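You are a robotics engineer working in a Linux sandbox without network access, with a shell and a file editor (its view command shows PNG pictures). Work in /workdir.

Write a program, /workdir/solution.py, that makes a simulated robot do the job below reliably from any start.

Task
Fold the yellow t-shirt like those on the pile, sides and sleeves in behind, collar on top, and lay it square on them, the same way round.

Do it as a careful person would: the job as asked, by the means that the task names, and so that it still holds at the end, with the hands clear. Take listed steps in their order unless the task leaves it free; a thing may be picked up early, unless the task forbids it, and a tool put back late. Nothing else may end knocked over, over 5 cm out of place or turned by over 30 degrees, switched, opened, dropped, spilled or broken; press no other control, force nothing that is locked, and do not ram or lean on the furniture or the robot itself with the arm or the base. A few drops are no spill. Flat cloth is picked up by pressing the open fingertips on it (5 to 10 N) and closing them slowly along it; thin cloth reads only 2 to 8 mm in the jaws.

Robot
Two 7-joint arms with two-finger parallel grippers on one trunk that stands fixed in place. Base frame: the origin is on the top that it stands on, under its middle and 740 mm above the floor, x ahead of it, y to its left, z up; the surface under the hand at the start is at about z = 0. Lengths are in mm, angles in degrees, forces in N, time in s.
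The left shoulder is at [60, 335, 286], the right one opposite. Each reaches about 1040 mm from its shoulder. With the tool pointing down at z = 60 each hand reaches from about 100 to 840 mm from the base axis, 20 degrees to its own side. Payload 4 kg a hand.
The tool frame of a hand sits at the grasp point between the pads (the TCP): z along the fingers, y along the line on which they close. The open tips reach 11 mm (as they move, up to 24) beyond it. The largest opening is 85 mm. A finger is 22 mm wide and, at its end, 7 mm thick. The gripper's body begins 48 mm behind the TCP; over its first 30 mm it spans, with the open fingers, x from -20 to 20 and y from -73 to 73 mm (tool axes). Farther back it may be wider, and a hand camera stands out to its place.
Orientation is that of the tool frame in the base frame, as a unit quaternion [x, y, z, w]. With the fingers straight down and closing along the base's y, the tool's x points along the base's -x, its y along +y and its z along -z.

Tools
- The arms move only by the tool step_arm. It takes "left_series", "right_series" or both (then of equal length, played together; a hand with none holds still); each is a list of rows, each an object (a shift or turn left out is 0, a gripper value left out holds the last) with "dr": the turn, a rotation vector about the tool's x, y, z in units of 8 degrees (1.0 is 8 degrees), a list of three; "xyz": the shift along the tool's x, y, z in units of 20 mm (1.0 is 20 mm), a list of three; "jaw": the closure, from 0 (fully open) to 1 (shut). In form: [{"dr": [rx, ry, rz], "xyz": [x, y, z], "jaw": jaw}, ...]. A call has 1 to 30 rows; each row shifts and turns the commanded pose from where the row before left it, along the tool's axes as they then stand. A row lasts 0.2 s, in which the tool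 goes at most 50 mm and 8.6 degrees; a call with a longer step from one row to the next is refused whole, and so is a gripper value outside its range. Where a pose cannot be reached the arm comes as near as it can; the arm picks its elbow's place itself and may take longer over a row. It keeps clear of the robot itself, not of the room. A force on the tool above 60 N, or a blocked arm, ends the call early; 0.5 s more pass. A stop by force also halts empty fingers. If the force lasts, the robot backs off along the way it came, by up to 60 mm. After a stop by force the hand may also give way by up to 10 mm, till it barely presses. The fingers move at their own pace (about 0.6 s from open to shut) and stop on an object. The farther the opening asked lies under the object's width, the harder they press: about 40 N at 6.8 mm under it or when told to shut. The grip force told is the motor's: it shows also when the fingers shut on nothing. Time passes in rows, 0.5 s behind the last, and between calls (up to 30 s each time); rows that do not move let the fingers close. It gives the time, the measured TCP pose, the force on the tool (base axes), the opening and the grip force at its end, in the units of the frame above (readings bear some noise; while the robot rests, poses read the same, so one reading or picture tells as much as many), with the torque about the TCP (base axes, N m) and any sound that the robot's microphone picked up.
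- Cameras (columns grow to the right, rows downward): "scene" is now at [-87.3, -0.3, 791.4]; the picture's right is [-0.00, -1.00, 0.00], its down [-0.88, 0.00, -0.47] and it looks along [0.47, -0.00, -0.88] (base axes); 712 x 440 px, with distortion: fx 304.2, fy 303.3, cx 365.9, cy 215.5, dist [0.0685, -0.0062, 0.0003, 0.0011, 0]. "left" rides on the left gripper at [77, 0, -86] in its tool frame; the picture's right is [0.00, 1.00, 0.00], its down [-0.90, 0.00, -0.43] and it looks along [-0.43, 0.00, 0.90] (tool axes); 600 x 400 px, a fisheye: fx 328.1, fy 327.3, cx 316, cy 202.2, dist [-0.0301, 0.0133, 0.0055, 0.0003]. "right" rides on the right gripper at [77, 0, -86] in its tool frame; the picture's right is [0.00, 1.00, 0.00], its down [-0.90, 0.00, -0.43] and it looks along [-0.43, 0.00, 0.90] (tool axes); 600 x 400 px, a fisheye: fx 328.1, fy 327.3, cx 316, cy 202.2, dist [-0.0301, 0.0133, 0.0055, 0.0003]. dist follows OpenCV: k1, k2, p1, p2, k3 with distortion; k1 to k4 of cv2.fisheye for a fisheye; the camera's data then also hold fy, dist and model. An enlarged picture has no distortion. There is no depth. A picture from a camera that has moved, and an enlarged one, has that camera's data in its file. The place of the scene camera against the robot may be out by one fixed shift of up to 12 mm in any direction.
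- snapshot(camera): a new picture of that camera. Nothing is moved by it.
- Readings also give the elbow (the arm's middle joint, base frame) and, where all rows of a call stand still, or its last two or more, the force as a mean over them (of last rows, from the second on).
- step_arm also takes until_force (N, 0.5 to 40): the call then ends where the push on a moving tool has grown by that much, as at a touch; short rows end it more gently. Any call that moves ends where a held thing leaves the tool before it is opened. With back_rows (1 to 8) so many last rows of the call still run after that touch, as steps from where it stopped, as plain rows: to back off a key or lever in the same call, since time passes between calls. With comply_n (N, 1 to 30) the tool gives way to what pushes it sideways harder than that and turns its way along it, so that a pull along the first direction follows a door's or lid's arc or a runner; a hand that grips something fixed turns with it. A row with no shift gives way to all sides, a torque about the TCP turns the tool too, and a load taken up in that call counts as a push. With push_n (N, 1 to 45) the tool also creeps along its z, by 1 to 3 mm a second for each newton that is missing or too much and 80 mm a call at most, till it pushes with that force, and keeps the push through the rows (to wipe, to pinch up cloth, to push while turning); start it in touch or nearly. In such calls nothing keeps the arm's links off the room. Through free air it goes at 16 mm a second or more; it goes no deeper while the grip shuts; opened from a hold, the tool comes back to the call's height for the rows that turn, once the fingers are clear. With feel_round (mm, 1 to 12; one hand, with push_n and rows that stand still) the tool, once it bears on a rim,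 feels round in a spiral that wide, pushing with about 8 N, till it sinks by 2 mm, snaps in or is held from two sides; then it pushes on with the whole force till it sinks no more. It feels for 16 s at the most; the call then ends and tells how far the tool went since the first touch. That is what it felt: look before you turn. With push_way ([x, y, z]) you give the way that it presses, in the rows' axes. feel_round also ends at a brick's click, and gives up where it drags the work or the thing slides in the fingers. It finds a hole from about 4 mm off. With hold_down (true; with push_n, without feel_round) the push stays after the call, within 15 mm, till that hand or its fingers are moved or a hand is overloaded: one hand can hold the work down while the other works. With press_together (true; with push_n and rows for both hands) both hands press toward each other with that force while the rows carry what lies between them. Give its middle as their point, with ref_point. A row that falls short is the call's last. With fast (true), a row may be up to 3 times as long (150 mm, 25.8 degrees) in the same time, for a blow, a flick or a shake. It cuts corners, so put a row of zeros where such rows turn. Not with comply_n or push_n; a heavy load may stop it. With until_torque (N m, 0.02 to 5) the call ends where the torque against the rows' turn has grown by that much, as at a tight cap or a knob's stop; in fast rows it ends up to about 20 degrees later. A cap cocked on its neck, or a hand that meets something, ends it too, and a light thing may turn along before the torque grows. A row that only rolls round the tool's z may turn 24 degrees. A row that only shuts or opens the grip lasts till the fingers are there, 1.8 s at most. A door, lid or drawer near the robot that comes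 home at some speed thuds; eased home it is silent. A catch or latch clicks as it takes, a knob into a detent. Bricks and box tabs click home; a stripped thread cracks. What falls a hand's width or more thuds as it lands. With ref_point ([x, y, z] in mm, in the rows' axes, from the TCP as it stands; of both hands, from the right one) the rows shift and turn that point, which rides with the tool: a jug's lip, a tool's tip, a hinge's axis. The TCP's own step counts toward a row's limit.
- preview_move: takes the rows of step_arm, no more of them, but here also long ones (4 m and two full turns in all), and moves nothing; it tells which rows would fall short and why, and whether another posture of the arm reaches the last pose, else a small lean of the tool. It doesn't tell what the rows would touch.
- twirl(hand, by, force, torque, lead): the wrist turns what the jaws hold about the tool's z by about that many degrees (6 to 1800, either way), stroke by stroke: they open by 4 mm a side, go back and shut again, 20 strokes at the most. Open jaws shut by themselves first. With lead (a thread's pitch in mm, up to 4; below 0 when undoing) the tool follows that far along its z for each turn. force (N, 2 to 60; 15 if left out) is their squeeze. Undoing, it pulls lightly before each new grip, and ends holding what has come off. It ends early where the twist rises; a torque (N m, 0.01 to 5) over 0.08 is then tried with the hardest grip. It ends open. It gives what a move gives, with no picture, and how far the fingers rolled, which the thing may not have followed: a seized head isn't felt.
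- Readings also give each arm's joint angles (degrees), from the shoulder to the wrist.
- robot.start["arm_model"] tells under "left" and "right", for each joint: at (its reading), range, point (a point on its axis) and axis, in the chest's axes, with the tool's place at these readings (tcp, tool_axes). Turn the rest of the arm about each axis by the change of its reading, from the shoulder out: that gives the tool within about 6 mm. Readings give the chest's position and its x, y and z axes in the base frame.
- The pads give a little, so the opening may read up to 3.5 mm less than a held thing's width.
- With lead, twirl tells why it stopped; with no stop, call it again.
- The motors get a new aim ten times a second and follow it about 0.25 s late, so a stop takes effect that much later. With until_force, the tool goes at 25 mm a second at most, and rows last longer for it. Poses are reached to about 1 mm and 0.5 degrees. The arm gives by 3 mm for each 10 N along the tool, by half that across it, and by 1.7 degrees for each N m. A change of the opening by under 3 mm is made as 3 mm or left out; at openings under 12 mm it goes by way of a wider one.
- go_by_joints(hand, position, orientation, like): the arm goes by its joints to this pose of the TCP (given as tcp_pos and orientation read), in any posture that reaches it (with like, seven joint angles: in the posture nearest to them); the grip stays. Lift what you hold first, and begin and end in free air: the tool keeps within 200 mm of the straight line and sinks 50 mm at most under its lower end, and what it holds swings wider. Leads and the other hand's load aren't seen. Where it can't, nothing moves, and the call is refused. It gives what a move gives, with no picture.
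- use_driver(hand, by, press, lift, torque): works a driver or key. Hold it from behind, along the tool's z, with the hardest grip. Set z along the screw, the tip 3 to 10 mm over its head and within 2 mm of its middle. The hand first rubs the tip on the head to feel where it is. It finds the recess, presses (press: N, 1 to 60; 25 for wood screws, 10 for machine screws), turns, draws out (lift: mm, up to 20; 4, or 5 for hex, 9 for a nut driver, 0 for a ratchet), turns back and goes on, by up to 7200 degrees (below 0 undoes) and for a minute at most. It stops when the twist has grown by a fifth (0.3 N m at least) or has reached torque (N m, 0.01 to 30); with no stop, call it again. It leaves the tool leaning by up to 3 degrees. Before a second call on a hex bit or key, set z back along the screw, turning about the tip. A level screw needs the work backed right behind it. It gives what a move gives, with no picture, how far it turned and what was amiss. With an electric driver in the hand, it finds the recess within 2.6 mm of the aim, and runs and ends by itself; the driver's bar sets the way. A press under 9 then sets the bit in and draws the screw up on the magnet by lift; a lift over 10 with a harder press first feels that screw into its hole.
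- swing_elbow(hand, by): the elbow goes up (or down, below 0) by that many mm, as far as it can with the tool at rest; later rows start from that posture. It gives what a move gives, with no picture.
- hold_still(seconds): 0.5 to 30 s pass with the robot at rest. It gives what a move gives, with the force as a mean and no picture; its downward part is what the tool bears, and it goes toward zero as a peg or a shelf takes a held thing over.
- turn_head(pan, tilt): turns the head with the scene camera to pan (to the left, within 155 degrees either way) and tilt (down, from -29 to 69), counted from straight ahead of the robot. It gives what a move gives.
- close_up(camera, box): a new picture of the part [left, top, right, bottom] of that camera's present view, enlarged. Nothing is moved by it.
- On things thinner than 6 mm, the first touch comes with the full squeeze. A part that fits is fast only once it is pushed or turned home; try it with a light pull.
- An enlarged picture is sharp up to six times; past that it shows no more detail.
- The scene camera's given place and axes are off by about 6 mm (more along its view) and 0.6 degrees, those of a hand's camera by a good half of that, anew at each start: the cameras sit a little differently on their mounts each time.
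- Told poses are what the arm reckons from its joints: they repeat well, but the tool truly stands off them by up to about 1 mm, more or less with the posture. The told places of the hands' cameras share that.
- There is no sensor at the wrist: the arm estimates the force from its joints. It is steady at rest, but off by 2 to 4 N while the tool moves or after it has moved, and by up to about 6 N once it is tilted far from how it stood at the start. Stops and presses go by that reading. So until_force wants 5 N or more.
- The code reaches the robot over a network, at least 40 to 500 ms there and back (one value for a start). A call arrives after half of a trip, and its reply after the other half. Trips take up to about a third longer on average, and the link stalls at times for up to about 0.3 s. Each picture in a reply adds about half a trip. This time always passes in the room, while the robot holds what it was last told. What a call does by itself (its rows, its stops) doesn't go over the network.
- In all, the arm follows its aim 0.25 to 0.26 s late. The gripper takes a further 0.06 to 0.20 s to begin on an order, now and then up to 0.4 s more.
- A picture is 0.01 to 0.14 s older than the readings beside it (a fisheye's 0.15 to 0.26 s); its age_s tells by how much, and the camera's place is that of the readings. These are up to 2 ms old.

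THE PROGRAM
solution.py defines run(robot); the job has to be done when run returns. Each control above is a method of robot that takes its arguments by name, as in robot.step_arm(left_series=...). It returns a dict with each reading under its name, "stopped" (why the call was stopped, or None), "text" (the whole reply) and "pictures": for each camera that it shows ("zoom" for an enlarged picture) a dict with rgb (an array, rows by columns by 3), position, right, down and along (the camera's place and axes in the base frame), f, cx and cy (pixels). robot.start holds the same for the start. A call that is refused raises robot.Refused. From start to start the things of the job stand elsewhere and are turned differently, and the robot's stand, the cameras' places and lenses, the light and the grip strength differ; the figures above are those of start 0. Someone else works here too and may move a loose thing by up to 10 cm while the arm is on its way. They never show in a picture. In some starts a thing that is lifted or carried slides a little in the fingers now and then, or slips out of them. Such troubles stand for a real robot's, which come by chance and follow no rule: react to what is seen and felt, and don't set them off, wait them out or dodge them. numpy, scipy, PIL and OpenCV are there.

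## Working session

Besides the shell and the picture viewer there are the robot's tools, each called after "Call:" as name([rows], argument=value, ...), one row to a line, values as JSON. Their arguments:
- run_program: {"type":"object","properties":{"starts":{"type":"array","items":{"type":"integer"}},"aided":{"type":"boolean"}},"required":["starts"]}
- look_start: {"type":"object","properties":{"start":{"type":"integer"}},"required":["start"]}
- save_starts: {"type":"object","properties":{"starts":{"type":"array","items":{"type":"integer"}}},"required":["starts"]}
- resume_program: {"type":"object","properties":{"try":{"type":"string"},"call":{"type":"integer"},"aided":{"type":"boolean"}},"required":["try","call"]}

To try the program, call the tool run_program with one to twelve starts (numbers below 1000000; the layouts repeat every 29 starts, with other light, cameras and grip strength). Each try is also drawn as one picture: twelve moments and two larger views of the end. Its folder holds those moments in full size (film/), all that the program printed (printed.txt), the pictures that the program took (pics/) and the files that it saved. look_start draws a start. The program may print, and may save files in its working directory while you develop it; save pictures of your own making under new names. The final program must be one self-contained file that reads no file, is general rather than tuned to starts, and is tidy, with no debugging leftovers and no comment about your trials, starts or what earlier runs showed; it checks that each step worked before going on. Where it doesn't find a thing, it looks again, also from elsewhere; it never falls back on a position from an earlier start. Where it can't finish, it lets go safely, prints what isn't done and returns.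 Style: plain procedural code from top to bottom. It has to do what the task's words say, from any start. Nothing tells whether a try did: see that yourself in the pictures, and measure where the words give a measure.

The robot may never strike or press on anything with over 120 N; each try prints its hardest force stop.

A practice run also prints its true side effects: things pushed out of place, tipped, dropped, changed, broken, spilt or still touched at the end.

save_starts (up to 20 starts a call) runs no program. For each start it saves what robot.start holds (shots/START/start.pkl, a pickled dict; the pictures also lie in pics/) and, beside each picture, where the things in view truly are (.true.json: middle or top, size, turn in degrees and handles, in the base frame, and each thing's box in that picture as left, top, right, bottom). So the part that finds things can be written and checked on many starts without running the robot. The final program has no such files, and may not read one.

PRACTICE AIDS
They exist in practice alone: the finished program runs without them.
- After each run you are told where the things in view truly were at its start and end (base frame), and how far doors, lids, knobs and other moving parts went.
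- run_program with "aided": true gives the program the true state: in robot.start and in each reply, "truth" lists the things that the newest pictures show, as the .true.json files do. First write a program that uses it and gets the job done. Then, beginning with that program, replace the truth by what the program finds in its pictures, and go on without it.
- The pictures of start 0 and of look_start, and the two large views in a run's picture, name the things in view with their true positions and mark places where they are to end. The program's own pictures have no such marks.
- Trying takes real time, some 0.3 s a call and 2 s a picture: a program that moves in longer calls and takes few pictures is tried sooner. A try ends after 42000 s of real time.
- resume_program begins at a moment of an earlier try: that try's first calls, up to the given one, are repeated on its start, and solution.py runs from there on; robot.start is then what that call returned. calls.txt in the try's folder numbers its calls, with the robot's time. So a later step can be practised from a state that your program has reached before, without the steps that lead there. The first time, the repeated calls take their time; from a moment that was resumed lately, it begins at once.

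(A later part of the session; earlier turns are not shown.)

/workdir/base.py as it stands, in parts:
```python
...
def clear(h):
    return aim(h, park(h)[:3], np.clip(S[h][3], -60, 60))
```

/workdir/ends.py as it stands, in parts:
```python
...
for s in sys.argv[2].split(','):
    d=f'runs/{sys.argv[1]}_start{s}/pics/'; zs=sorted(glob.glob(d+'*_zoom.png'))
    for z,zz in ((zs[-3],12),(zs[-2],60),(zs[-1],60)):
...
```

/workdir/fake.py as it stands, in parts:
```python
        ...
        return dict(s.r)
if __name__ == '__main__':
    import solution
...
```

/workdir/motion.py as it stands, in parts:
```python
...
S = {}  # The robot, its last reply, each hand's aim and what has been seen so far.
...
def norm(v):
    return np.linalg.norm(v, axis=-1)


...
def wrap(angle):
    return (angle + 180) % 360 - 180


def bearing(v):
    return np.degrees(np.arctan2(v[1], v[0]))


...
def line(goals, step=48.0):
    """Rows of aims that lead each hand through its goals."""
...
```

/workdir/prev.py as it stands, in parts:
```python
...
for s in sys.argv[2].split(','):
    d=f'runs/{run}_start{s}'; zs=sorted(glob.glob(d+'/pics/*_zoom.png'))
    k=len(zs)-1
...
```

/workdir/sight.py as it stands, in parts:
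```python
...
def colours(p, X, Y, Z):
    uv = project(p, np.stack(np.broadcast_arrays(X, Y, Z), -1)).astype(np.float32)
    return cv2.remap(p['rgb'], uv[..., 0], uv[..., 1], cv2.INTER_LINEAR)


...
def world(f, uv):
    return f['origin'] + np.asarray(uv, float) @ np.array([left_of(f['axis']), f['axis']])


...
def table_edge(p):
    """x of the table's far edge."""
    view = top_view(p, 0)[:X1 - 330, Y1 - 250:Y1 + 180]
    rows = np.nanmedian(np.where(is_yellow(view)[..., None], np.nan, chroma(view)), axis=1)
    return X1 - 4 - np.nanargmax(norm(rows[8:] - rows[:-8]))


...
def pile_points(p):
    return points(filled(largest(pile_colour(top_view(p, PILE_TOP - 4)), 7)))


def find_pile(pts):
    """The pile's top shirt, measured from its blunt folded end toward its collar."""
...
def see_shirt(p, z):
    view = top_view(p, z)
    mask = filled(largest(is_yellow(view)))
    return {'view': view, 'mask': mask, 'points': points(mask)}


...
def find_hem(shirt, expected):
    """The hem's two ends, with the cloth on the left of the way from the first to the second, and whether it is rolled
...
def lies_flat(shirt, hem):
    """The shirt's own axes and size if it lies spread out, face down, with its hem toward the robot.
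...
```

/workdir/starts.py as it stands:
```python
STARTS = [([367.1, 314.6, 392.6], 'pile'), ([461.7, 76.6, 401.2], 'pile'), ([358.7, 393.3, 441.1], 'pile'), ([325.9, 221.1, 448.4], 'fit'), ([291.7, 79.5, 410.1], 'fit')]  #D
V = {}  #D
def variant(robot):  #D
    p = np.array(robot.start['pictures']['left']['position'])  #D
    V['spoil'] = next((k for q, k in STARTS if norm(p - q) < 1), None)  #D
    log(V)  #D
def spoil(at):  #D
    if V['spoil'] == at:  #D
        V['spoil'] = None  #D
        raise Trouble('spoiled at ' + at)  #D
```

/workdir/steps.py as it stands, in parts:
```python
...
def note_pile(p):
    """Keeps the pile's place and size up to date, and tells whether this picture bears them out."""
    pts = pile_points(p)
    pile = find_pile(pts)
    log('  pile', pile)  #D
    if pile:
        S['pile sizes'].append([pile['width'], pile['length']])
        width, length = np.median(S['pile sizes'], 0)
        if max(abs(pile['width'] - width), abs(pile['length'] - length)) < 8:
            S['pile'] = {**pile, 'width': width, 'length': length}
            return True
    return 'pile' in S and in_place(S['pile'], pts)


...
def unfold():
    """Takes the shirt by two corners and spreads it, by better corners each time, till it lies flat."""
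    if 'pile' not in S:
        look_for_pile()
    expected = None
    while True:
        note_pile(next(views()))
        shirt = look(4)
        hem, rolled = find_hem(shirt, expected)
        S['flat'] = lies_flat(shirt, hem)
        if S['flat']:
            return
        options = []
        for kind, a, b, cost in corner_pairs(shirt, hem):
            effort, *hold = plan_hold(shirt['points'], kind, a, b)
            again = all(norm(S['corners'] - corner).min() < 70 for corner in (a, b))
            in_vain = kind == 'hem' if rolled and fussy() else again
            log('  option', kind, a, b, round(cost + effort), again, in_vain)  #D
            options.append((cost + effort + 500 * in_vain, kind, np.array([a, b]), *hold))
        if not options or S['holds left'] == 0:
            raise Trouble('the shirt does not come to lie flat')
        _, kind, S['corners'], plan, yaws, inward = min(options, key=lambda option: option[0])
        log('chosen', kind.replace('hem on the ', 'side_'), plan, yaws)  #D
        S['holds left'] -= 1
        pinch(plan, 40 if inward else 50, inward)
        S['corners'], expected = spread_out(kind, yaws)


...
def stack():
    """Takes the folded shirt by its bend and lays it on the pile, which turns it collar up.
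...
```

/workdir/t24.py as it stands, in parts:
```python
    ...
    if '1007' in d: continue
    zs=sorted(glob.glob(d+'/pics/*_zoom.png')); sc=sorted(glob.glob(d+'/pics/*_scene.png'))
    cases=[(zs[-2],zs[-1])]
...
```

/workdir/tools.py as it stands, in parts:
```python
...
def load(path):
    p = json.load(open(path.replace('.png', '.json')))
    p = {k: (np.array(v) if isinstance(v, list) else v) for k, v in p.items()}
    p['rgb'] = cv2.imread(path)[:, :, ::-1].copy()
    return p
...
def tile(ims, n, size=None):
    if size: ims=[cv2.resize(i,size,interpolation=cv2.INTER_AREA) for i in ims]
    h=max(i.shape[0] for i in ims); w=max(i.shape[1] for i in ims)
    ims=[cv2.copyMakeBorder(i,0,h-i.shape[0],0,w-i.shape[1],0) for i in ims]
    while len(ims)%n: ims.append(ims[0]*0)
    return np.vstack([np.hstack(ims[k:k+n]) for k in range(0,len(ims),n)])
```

View /workdir/v/b.jpg

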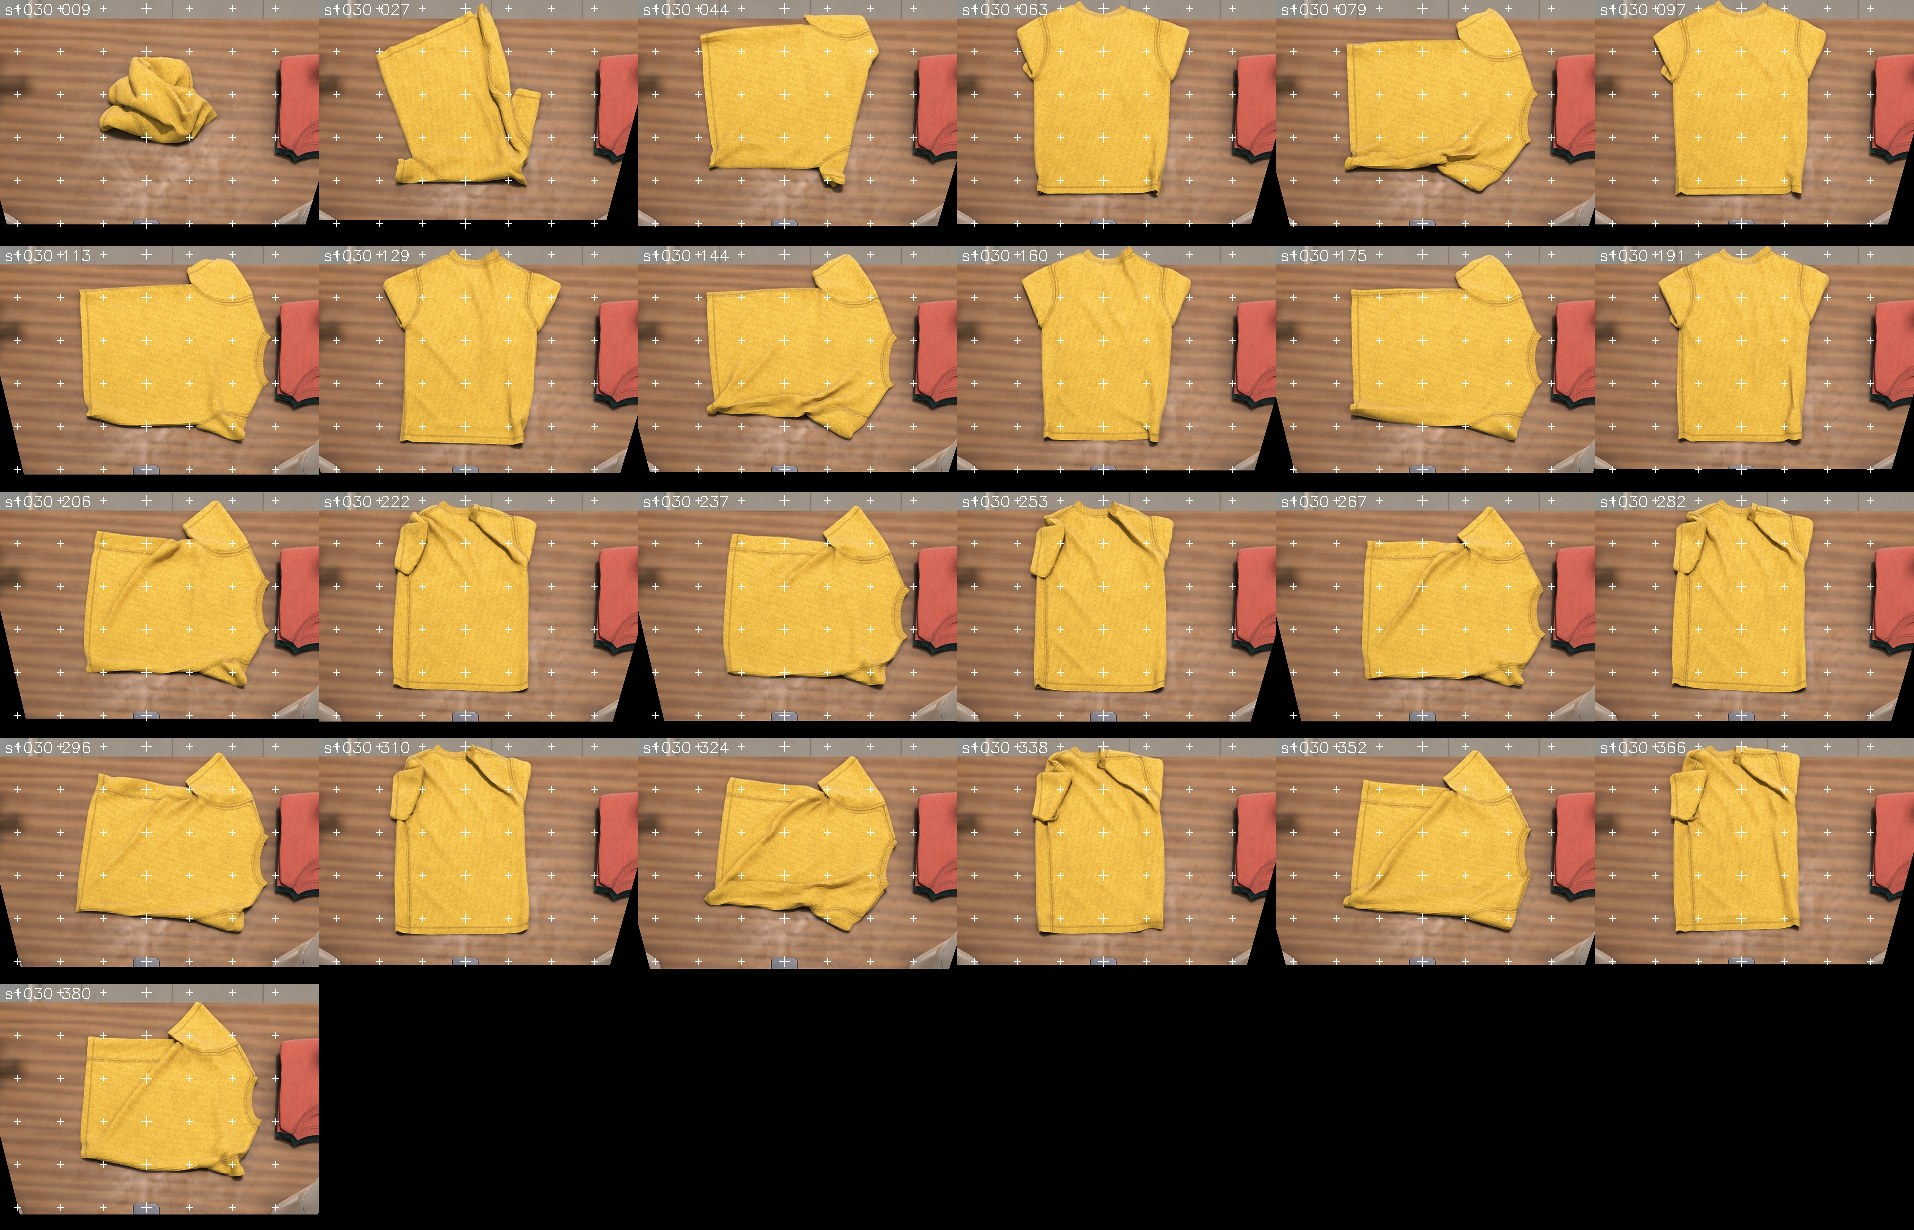

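View /workdir/v/a.jpg

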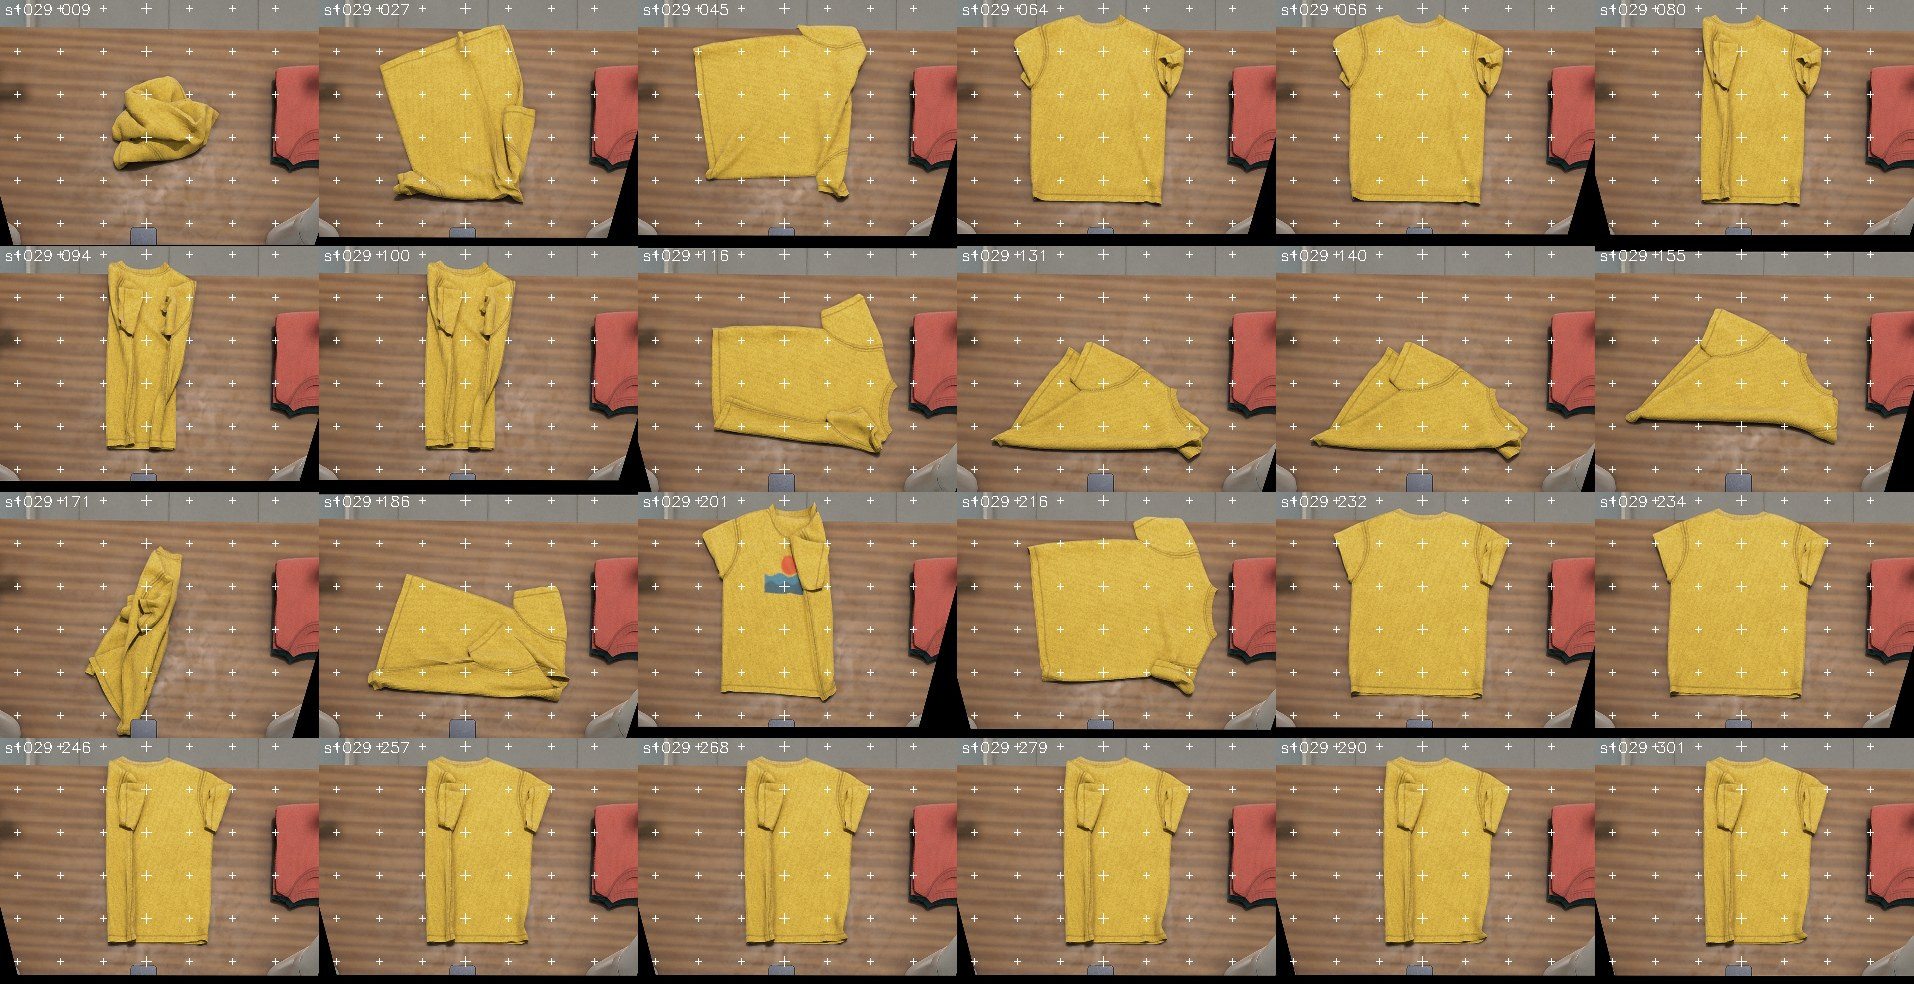

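```bash
cd /workdir; cat motion.py sight.py steps.py starts.py > dev.py
cat > t26.py <<'E'
import sys,re
from tools import *
import dev as m
np.set_printoptions(precision=1,suppress=True,linewidth=220)
def lg(*a):
    if a[0].strip() in('flat?','seams'): print('   ',re.sub(r'np.float64|array|(?<=\.\d\d)\d+','',' '.join(map(str,a))))
m.log=lg
for s in sys.argv[2].split(','):
    d=f'runs/{sys.argv[1]}_start{s}'
    zs=sorted(glob.glob(d+'/pics/*_zoom.png')); sc=sorted(glob.glob(d+'/pics/*_scene.png'))
    m.S.clear(); m.S['pile sizes']=[]; p0=load(sc[1]); m.S['edge']=m.table_edge(p0); m.S['pile']=m.find_pile(m.pile_points(p0)); m.S['holds left']=20
    print(s,'edge',m.S['edge'],'pile',m.S['pile']['origin'])
    for z in zs:
        m.S['picture']=load(z); sh=m.see_shirt(m.S['picture'],4)
        hem,rolled=m.find_hem(sh,None)
        if hem is not None and abs(m.wrap(m.bearing(hem[1]-hem[0])+90))<25 and m.norm(hem[1]-hem[0])>250:
            print(z[-12:-9],'hem',*hem); print('    ->',bool(m.lies_flat(sh,hem)))
E
python t26.py 024 1030,1028,1026; tail -32 runs/024_start1029/calls.txt | tr '\n' ';'
```

```text
1030 edge 580 pile [ 471.  -383.4]
063 hem [176.6 151.3] [ 170.  -125.8]
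      flat? {'origin': ([170.9,  12.4]), 'axis': ([ 1., -0.]), 'width': (304.71), 'length': (433.36)} 0.97 sleeves 203.0 -194.0 264.16
      seams 6 [-3 20] [5.1 4.5]
    -> False
097 hem [168.7 151.3] [ 170.7 -137.3]
      flat? {'origin': ([168.9,   7.3]), 'axis': ([ 1., -0.]), 'width': (300.58), 'length': (438.88)} 0.96 sleeves 211.0 -188.0 255.76
      seams 6 [-6 24] [4.9 3.9]
    -> False
129 hem [168.1 150.8] [ 164.2 -131. ]
      flat? {'origin': ([162.7,   9.4]), 'axis': ([ 1. , -0.1]), 'width': (291.24), 'length': (444.13)} 0.94 sleeves 225.0 -183.0 243.86
      seams 15 [-24  26] [4.7 4.4]
    -> False
160 hem [177.4 137.9] [ 167.1 -123.9]
      flat? {'origin': ([169.8,   6.5]), 'axis': ([ 1. , -0.1]), 'width': (284.08), 'length': (441.84)} 0.92 sleeves 205.0 -184.0 255.25
      seams 4 [-13  20] [4.8 3.4]
    -> False
191 hem [172.4 145.1] [ 171.3 -136. ]
      flat? {'origin': ([167.9,   7.8]), 'axis': ([ 1., -0.]), 'width': (292.75), 'length': (445.01)} 0.94 sleeves 201.0 -191.0 264.53
      seams -2 [-12  27] [5.2 3.9]
    -> False
222 hem [172.2 165.8] [ 164.  -140.5]
      flat? {'origin': ([161. ,  12.6]), 'axis': ([ 1., -0.]), 'width': (309.01), 'length': (427.64)} 0.97 sleeves 157.0 -172.0 None
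    -> False
253 hem [166.7 157.3] [ 167.8 -137.2]
      flat? {'origin': ([157.5,   9.8]), 'axis': ([ 1., -0.]), 'width': (301.02), 'length': (433.14)} 0.96 sleeves 166.0 -163.0 None
    -> False
282 hem [174.7 160.3] [ 166.4 -146. ]
      flat? {'origin': ([160. ,   5.8]), 'axis': ([1., 0.]), 'width': (305.00), 'length': (432.63)} 0.95 sleeves 155.0 -175.0 349.15
    -> False
310 hem [172.  161.6] [ 175.6 -140.4]
      flat? {'origin': ([165.9,   7.1]), 'axis': ([1., 0.]), 'width': (305.95), 'length': (430.93)} 0.96 sleeves 158.0 -171.0 None
    -> False
338 hem [171.  147.6] [ 179.1 -134.4]
      flat? {'origin': ([168. ,   8.5]), 'axis': ([1., 0.]), 'width': (294.99), 'length': (422.99)} 0.93 sleeves 156.0 -149.0 None
    -> False
366 hem [173.1 151.9] [ 185.1 -131.9]
      flat? {'origin': ([175.7,  12.3]), 'axis': ([1., 0.]), 'width': (285.00), 'length': (420.22)} 0.91 sleeves 150.0 -151.0 None
    -> False
1028 edge 547 pile [ 441.5 -373.6]
064 hem [136.7 155.5] [ 138.1 -120.9]
      flat? {'origin': ([138.9,  18.2]), 'axis': ([ 1. , -0.1]), 'width': (300.74), 'length': (428.89)} 0.96 sleeves 203.0 -198.0 253.00
      seams 10 [-16  14] [5.4 4.1]
    -> False
098 hem [146.2 139.9] [ 147.2 -125.8]
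      flat? {'origin': ([144.9,   9.4]), 'axis': ([ 1., -0.]), 'width': (290.53), 'length': (427.78)} 0.94 sleeves 206.0 -193.0 256.31
      seams 4 [-11  12] [5.  4.2]
    -> False
130 hem [139.7 134.3] [ 151.1 -121.9]
      flat? {'origin': ([145.,  13.]), 'axis': ([ 1., -0.]), 'width': (283.25), 'length': (427.14)} 0.93 sleeves 202.0 -190.0 252.70
      seams 1 [-13  18] [5.  4.1]
    -> False
161 hem [148.1 135.9] [ 141.1 -119.9]
      flat? {'origin': ([143.9,   9. ]), 'axis': ([ 1., -0.]), 'width': (282.06), 'length': (431.11)} 0.93 sleeves 201.0 -194.0 256.75
      seams -2 [-9  4] [5.  4.4]
    -> True
163 hem [148.1 135.9] [ 139.8 -119.2]
      flat? {'origin': ([144.4,   9.4]), 'axis': ([ 1., -0.]), 'width': (282.09), 'length': (430.53)} 0.93 sleeves 201.0 -193.0 257.02
      seams -2 [-10   4] [4.9 4.3]
    -> True
1026 edge 549 pile [ 441.4 -270.3]
063 hem [140.2 224.8] [148.7 -44.3]
      flat? {'origin': ([142.9,  94.6]), 'axis': ([ 1., -0.]), 'width': (300.53), 'length': (428.11)} 0.96 sleeves 203.0 -221.0 255.62
      seams 8 [-10  25] [4.7 3.2]
    -> False
095 hem [143.3 224.8] [155.4 -37. ]
      flat? {'origin': ([147. ,  97.6]), 'axis': ([ 1., -0.]), 'width': (286.16), 'length': (428.27)} 0.93 sleeves 198.0 -180.0 258.10
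      seams 3 [-11  27] [4.6 3.4]
    -> False
127 hem [140.  221.6] [152.  -30.5]
      flat? {'origin': ([145.9,  96.6]), 'axis': ([ 1., -0.]), 'width': (268.15), 'length': (433.10)} 0.88 sleeves 197.0 -170.0 255.52
    -> False
243 hem [139.2 227.9] [147.4 -50.6]
      flat? {'origin': ([144. ,  88.7]), 'axis': ([ 1., -0.]), 'width': (305.99), 'length': (418.48)} 0.97 sleeves 249.0 -201.0 246.93
      seams -5 [ 1 -5] [4.  3.7]
    -> True
245 hem [139.5 228.2] [146.6 -50.1]
      flat? {'origin': ([144. ,  88.4]), 'axis': ([ 1., -0.]), 'width': (305.99), 'length': (418.26)} 0.97 sleeves 249.0 -201.0 247.46
      seams -5 [ 1 -5] [4.  3.8]
    -> True
252 581.5 s close_up;253 585.5 s step_arm;254 585.7 s snapshot;255 586.3 s snapshot;256 586.8 s snapshot;257 588.5 s step_arm;258 591.4 s step_arm;259 593.9 s step_arm;260 598.3 s go_by_joints;261 600.7 s go_by_joints;262 601.0 s snapshot;263 601.5 s close_up;264 605.5 s step_arm;265 605.7 s snapshot;266 606.3 s snapshot;267 606.7 s snapshot;268 609.2 s step_arm;269 611.4 s step_arm;270 613.9 s step_arm;271 618.2 s go_by_joints;272 620.7 s go_by_joints;273 621.0 s snapshot;274 621.5 s close_up;275 625.2 s step_arm;276 625.4 s snapshot;277 626.1 s snapshot;278 626.5 s snapshot;279 628.2 s step_arm;280 630.4 s step_arm;281 632.9 s step_arm;282 637.2 s go_by_joints;283 639.8 s go_by_joints;
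```

```bash
cd /workdir; ls runs/024_start1029/pics/*.png | sed 's/.*\///' | tail -36 | tr '\n' ' '; python - <<'E'
import cv2,glob,numpy as np
from tools import *
d='runs/024_start1029/pics/'
L=sorted(glob.glob(d+'*_left.png'))[-6:]; R=sorted(glob.glob(d+'*_right.png'))[-6:]
ims=[cv2.imread(f) for f in (L[0],L[1],L[5],R[0],R[1],R[5])]
for f in L+R: p=load(f); print(f[-14:],p['position'].round(0),p['along'].round(2))
cv2.imwrite('v/a.jpg',tile(ims,3),[1,88])
E
```

```text
232_zoom.png 233_scene.png 234_zoom.png 236_scene.png 237_left.png 238_right.png 245_scene.png 246_zoom.png 248_scene.png 249_left.png 250_right.png 256_scene.png 257_zoom.png 259_scene.png 260_left.png 261_right.png 267_scene.png 268_zoom.png 270_scene.png 271_left.png 272_right.png 278_scene.png 279_zoom.png 281_scene.png 282_left.png 283_right.png 289_scene.png 290_zoom.png 292_scene.png 293_left.png 294_right.png 300_scene.png 301_zoom.png 303_scene.png 304_left.png 305_right.png s/249_left.png [ 264. -140.  189.] [-0.43 -0.01 -0.9 ]
s/260_left.png [ 263. -133.  193.] [-0.43  0.01 -0.9 ]
s/271_left.png [ 266. -135.  192.] [-0.43  0.01 -0.9 ]
s/282_left.png [ 267. -134.  192.] [-0.43  0.01 -0.9 ]
s/293_left.png [ 267. -138.  192.] [-0.43  0.02 -0.9 ]
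s/304_left.png [ 269. -142.  191.] [-0.43  0.01 -0.9 ]
/250_right.png [ 575. -194.  192.] [-0.43  0.   -0.9 ]
/261_right.png [ 577. -198.  190.] [-0.43  0.01 -0.9 ]
/272_right.png [ 572. -196.  189.] [-0.43  0.02 -0.9 ]
/283_right.png [ 572. -197.  189.] [-0.43  0.01 -0.9 ]
/294_right.png [ 573. -202.  188.] [-0.43  0.02 -0.9 ]
/305_right.png [ 570. -198.  189.] [-0.43  0.01 -0.9 ]
```

View /workdir/v/a.jpg

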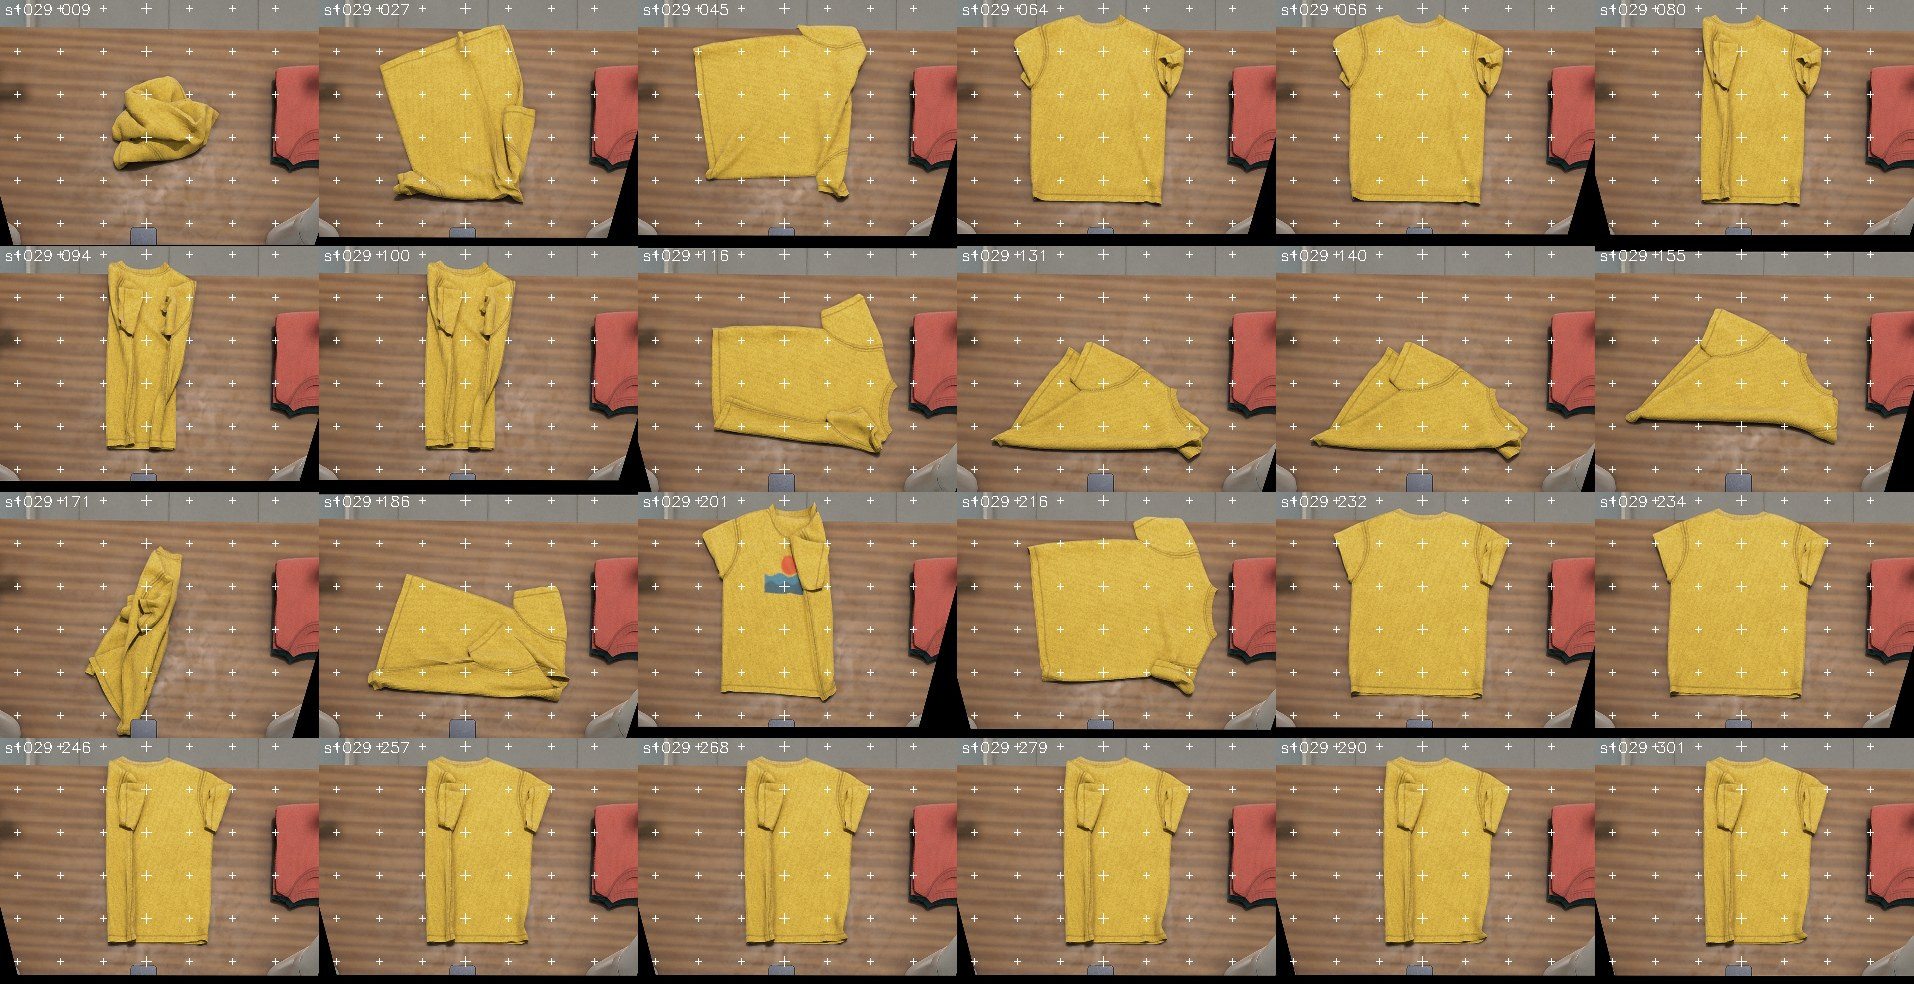

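```bash
cd /workdir; cat > t27.py <<'E'
"""every laid-flat state of the later batches: seams, and what followed"""
import sys,re,pickle
from multiprocessing import Pool
from tools import *
import dev as m
def one(d):
    rec={}
    def lg(*a):
        if a[0].strip()=='seams': rec['seams']=(int(a[1]),a[2].tolist(),a[3].round(1).tolist())
        if a[0].strip()=='flat?': rec['f']=a[1]; rec['whole']=a[2]
    m.log=lg; out=[]
    zs=sorted(glob.glob(d+'/pics/*_zoom.png')); sc=sorted(glob.glob(d+'/pics/*_scene.png'))
    try:
        m.S.clear(); m.S['pile sizes']=[]; p0=load(sc[1]); m.S['edge']=m.table_edge(p0); m.S['pile']=m.find_pile(m.pile_points(p0)); m.S['holds left']=20
    except Exception as e: return d,[]
    skip=False
    for i,z in enumerate(zs):
        if skip: skip=False; continue
        rec.clear(); m.S['picture']=load(z); sh=m.see_shirt(m.S['picture'],4)
        if len(sh['points'])<105000: continue
        hem,rolled=m.find_hem(sh,None)
        if hem is None or abs(m.wrap(m.bearing(hem[1]-hem[0])+90))>25 or m.norm(hem[1]-hem[0])<240: continue
        m.lies_flat(sh,hem)
        if 'seams' in rec:
            taken=i+1<len(zs) and int(zs[i+1][-12:-9])-int(z[-12:-9])<=2; skip=taken
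            out.append(dict(rec,z=z,i=i,taken=taken,edge=m.S['edge'],rest=len(zs)-i))
    return d,out
if __name__=='__main__':
    ds=sorted(glob.glob('runs/01[24]_start*')+glob.glob('runs/02[0234]_start*'))
    with Pool(4) as p: R=dict(p.map(one,ds))
    pickle.dump(R,open('seams.pkl','wb'))
    for d,o in R.items(): print(d[5:],*[f"{r['i']}:{r['seams'][0]}{r['seams'][1]}w{r['f']['width']:.0f}{'T'+str(r['rest']) if r['taken'] else ''}".replace(' ','') for r in o])
E
nproc; time python t27.py
```

```text
2
012_start35
012_start37 3:2[3,10]w304T8
012_start39 3:4[5,8]w309T8
012_start40 3:4[12,6]w304T25 20:-2[11,2]w304T8
012_start42 3:2[2,-3]w297T19 14:11[-14,12]w302T8
012_start43 3:3[-7,6]w295T10 5:-2[3,1]w293
012_start45 3:-2[5,3]w301T8
012_start46 3:3[-11,9]w285T8
012_start48 3:1[-4,-7]w293T8
012_start49 3:6[-6,15]w300T8
012_start50
012_start52 9:20[19,9]w277 11:7[-5,14]w307T8
014_start53 3:2[0,5]w299T8
014_start54 7:-2[-1,-13]w299T8
014_start55 3:-21[49,-25]w309 5:11[-5,17]w301T27 23:0[13,19]w305T9
014_start56 3:3[-5,-2]w295T8
014_start57 5:9[-13,23]w303 7:-1[12,3]w309T8
014_start58 3:9[-22,7]w294 9:0[21,-6]w301T8
014_start59
014_start60 3:3[0,5]w314T8
014_start61
014_start62
014_start63 3:4[2,16]w306T8
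014_start65
020_start1000 3:0[-5,5]w302T8
020_start1001 3:7[0,2]w295T8
020_start1002 3:2[-2,2]w308T8
020_start1003 3:3[-6,-4]w297T8
020_start1004 3:4[7,14]w308T8
020_start1005 3:2[-6,1]w296T17 12:-6[8,-18]w298T8
020_start1006 3:4[-6,2]w296T8
020_start1007
020_start1008 4:0[6,1]w307T8
020_start1009 3:-4[9,19]w305T13 8:-5[11,18]w312T8
020_start1010 3:0[2,-6]w303T8
020_start1011 4:1[17,4]w309T8
022_start1012 3:-3[-6,-8]w292T8
022_start1013 3:-5[40,7]w309 5:-3[20,12]w307T8
022_start1014 3:-3[-9,-15]w293T8
022_start1015 3:3[-2,15]w304T23 18:-3[10,-3]w310T8
022_start1016 3:3[4,5]w311T8
022_start1017 3:12[-19,14]w302 5:7[-14,23]w302 7:4[11,7]w314T9 9:2[15,5]w311
022_start1018 3:-2[0,13]w300T8
022_start1019 3:2[6,5]w308T8
022_start1020 4:3[-4,16]w310T8
022_start1021 3:3[0,9]w304T8
022_start1022 3:2[0,13]w306T8
022_start1036 3:1[8,7]w308T8
023_start1009 3:-1[6,-3]w308T8
023_start1012 3:0[-4,1]w301T25 20:-1[2,-7]w295T8
023_start1015 3:-1[-4,6]w311T8
023_start1016 3:-1[5,-4]w305T24 19:-4[-4,10]w292T8
023_start1018 3:-2[10,16]w305T8
023_start1019 3:-1[12,-1]w311T19 14:9[-8,7]w298T8
023_start1020 3:8[-9,6]w281T44 21:-1[-2,-1]w291T26 39:-1[4,-4]w312T8
023_start1022 3:2[-3,-6]w296T40 8:-4[4,49]w296 10:3[-5,-3]w281T33 35:0[6,3]w308T8
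023_start1035 3:-2[4,15]w305T8
023_start1037 3:9[-9,19]w305 5:-1[-6,13]w290T8
023_start1039 4:-1[5,6]w309T8
023_start1040 3:-10[17,-14]w313 5:-13[18,0]w307T8
024_start1023 3:8[-15,3]w298T8
024_start1024 3:9[-10,8]w303T8
024_start1025 3:4[1,8]w307T8
024_start1026 3:8[-10,25]w301 5:3[-11,27]w286 15:-5[1,-5]w306T8
024_start1027 3:0[8,19]w307T20 15:0[7,8]w302T8
024_start1028 3:10[-16,14]w301 5:4[-11,12]w291 7:1[-13,18]w283 9:-2[-9,4]w282T8
024_start1029 3:0[1,-1]w308T21 16:0[1,1]w314T8
024_start1030 3:6[-3,20]w305 5:6[-6,24]w301 7:15[-24,26]w291 9:4[-13,20]w284 11:-2[-12,27]w293
024_start1031 3:4[-1,8]w307T8
024_start1032 3:2[4,5]w312T8
024_start1033 3:0[0,1]w304T8
024_start1034 3:4[-6,2]w297T8
real	1m12.127s
user	2m8.503s
sys	0m11.753s
```

```bash
cd /workdir; cat > t28.py <<'E'
import pickle,sys
from tools import *
import dev as m
R=pickle.load(open('seams.pkl','rb')); ims=[]
for key in sys.argv[1:]:
    run,s,i=key.split(':'); r=[r for r in R[f'runs/{run}_start{s}'] if r['i']==int(i)][0]; f=r['f']; p=load(r['z'])
    v,u=np.mgrid[470:-25:-1,235:-235:-1]
    im=m.colours(p,*m.world(f,np.stack([u,v],-1)).transpose(2,0,1),4)[:,:,::-1].astype(np.float32)
    g=cv2.GaussianBlur(im,(0,0),6); im=np.clip(g+2.2*(im-g),0,255).astype(np.uint8).copy()
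    a,al,_=r['seams']
    for side,d in zip((1,-1),al):
        for q in m.SEAM: cv2.circle(im,(int(235-(q[0]*side+a)),int(470-q[1]-d)),2,(255,0,0),-1)
    for vv in (0,246,389): cv2.line(im,(0,470-vv),(470,470-vv),(255,255,255),1)
    cv2.putText(im,f"{key} {a} {al}",(4,14),0,.5,(0,0,0),2); ims.append(im)
cv2.imwrite('v/a.jpg',tile(ims,4),[1,88])
E
python t28.py 024:1030:3 024:1030:5 024:1030:7 024:1030:11 024:1026:3 024:1026:5 024:1028:3 024:1028:9 022:1017:3 023:1040:3 024:1023:3 024:1033:3
```

```text
(no output)
```

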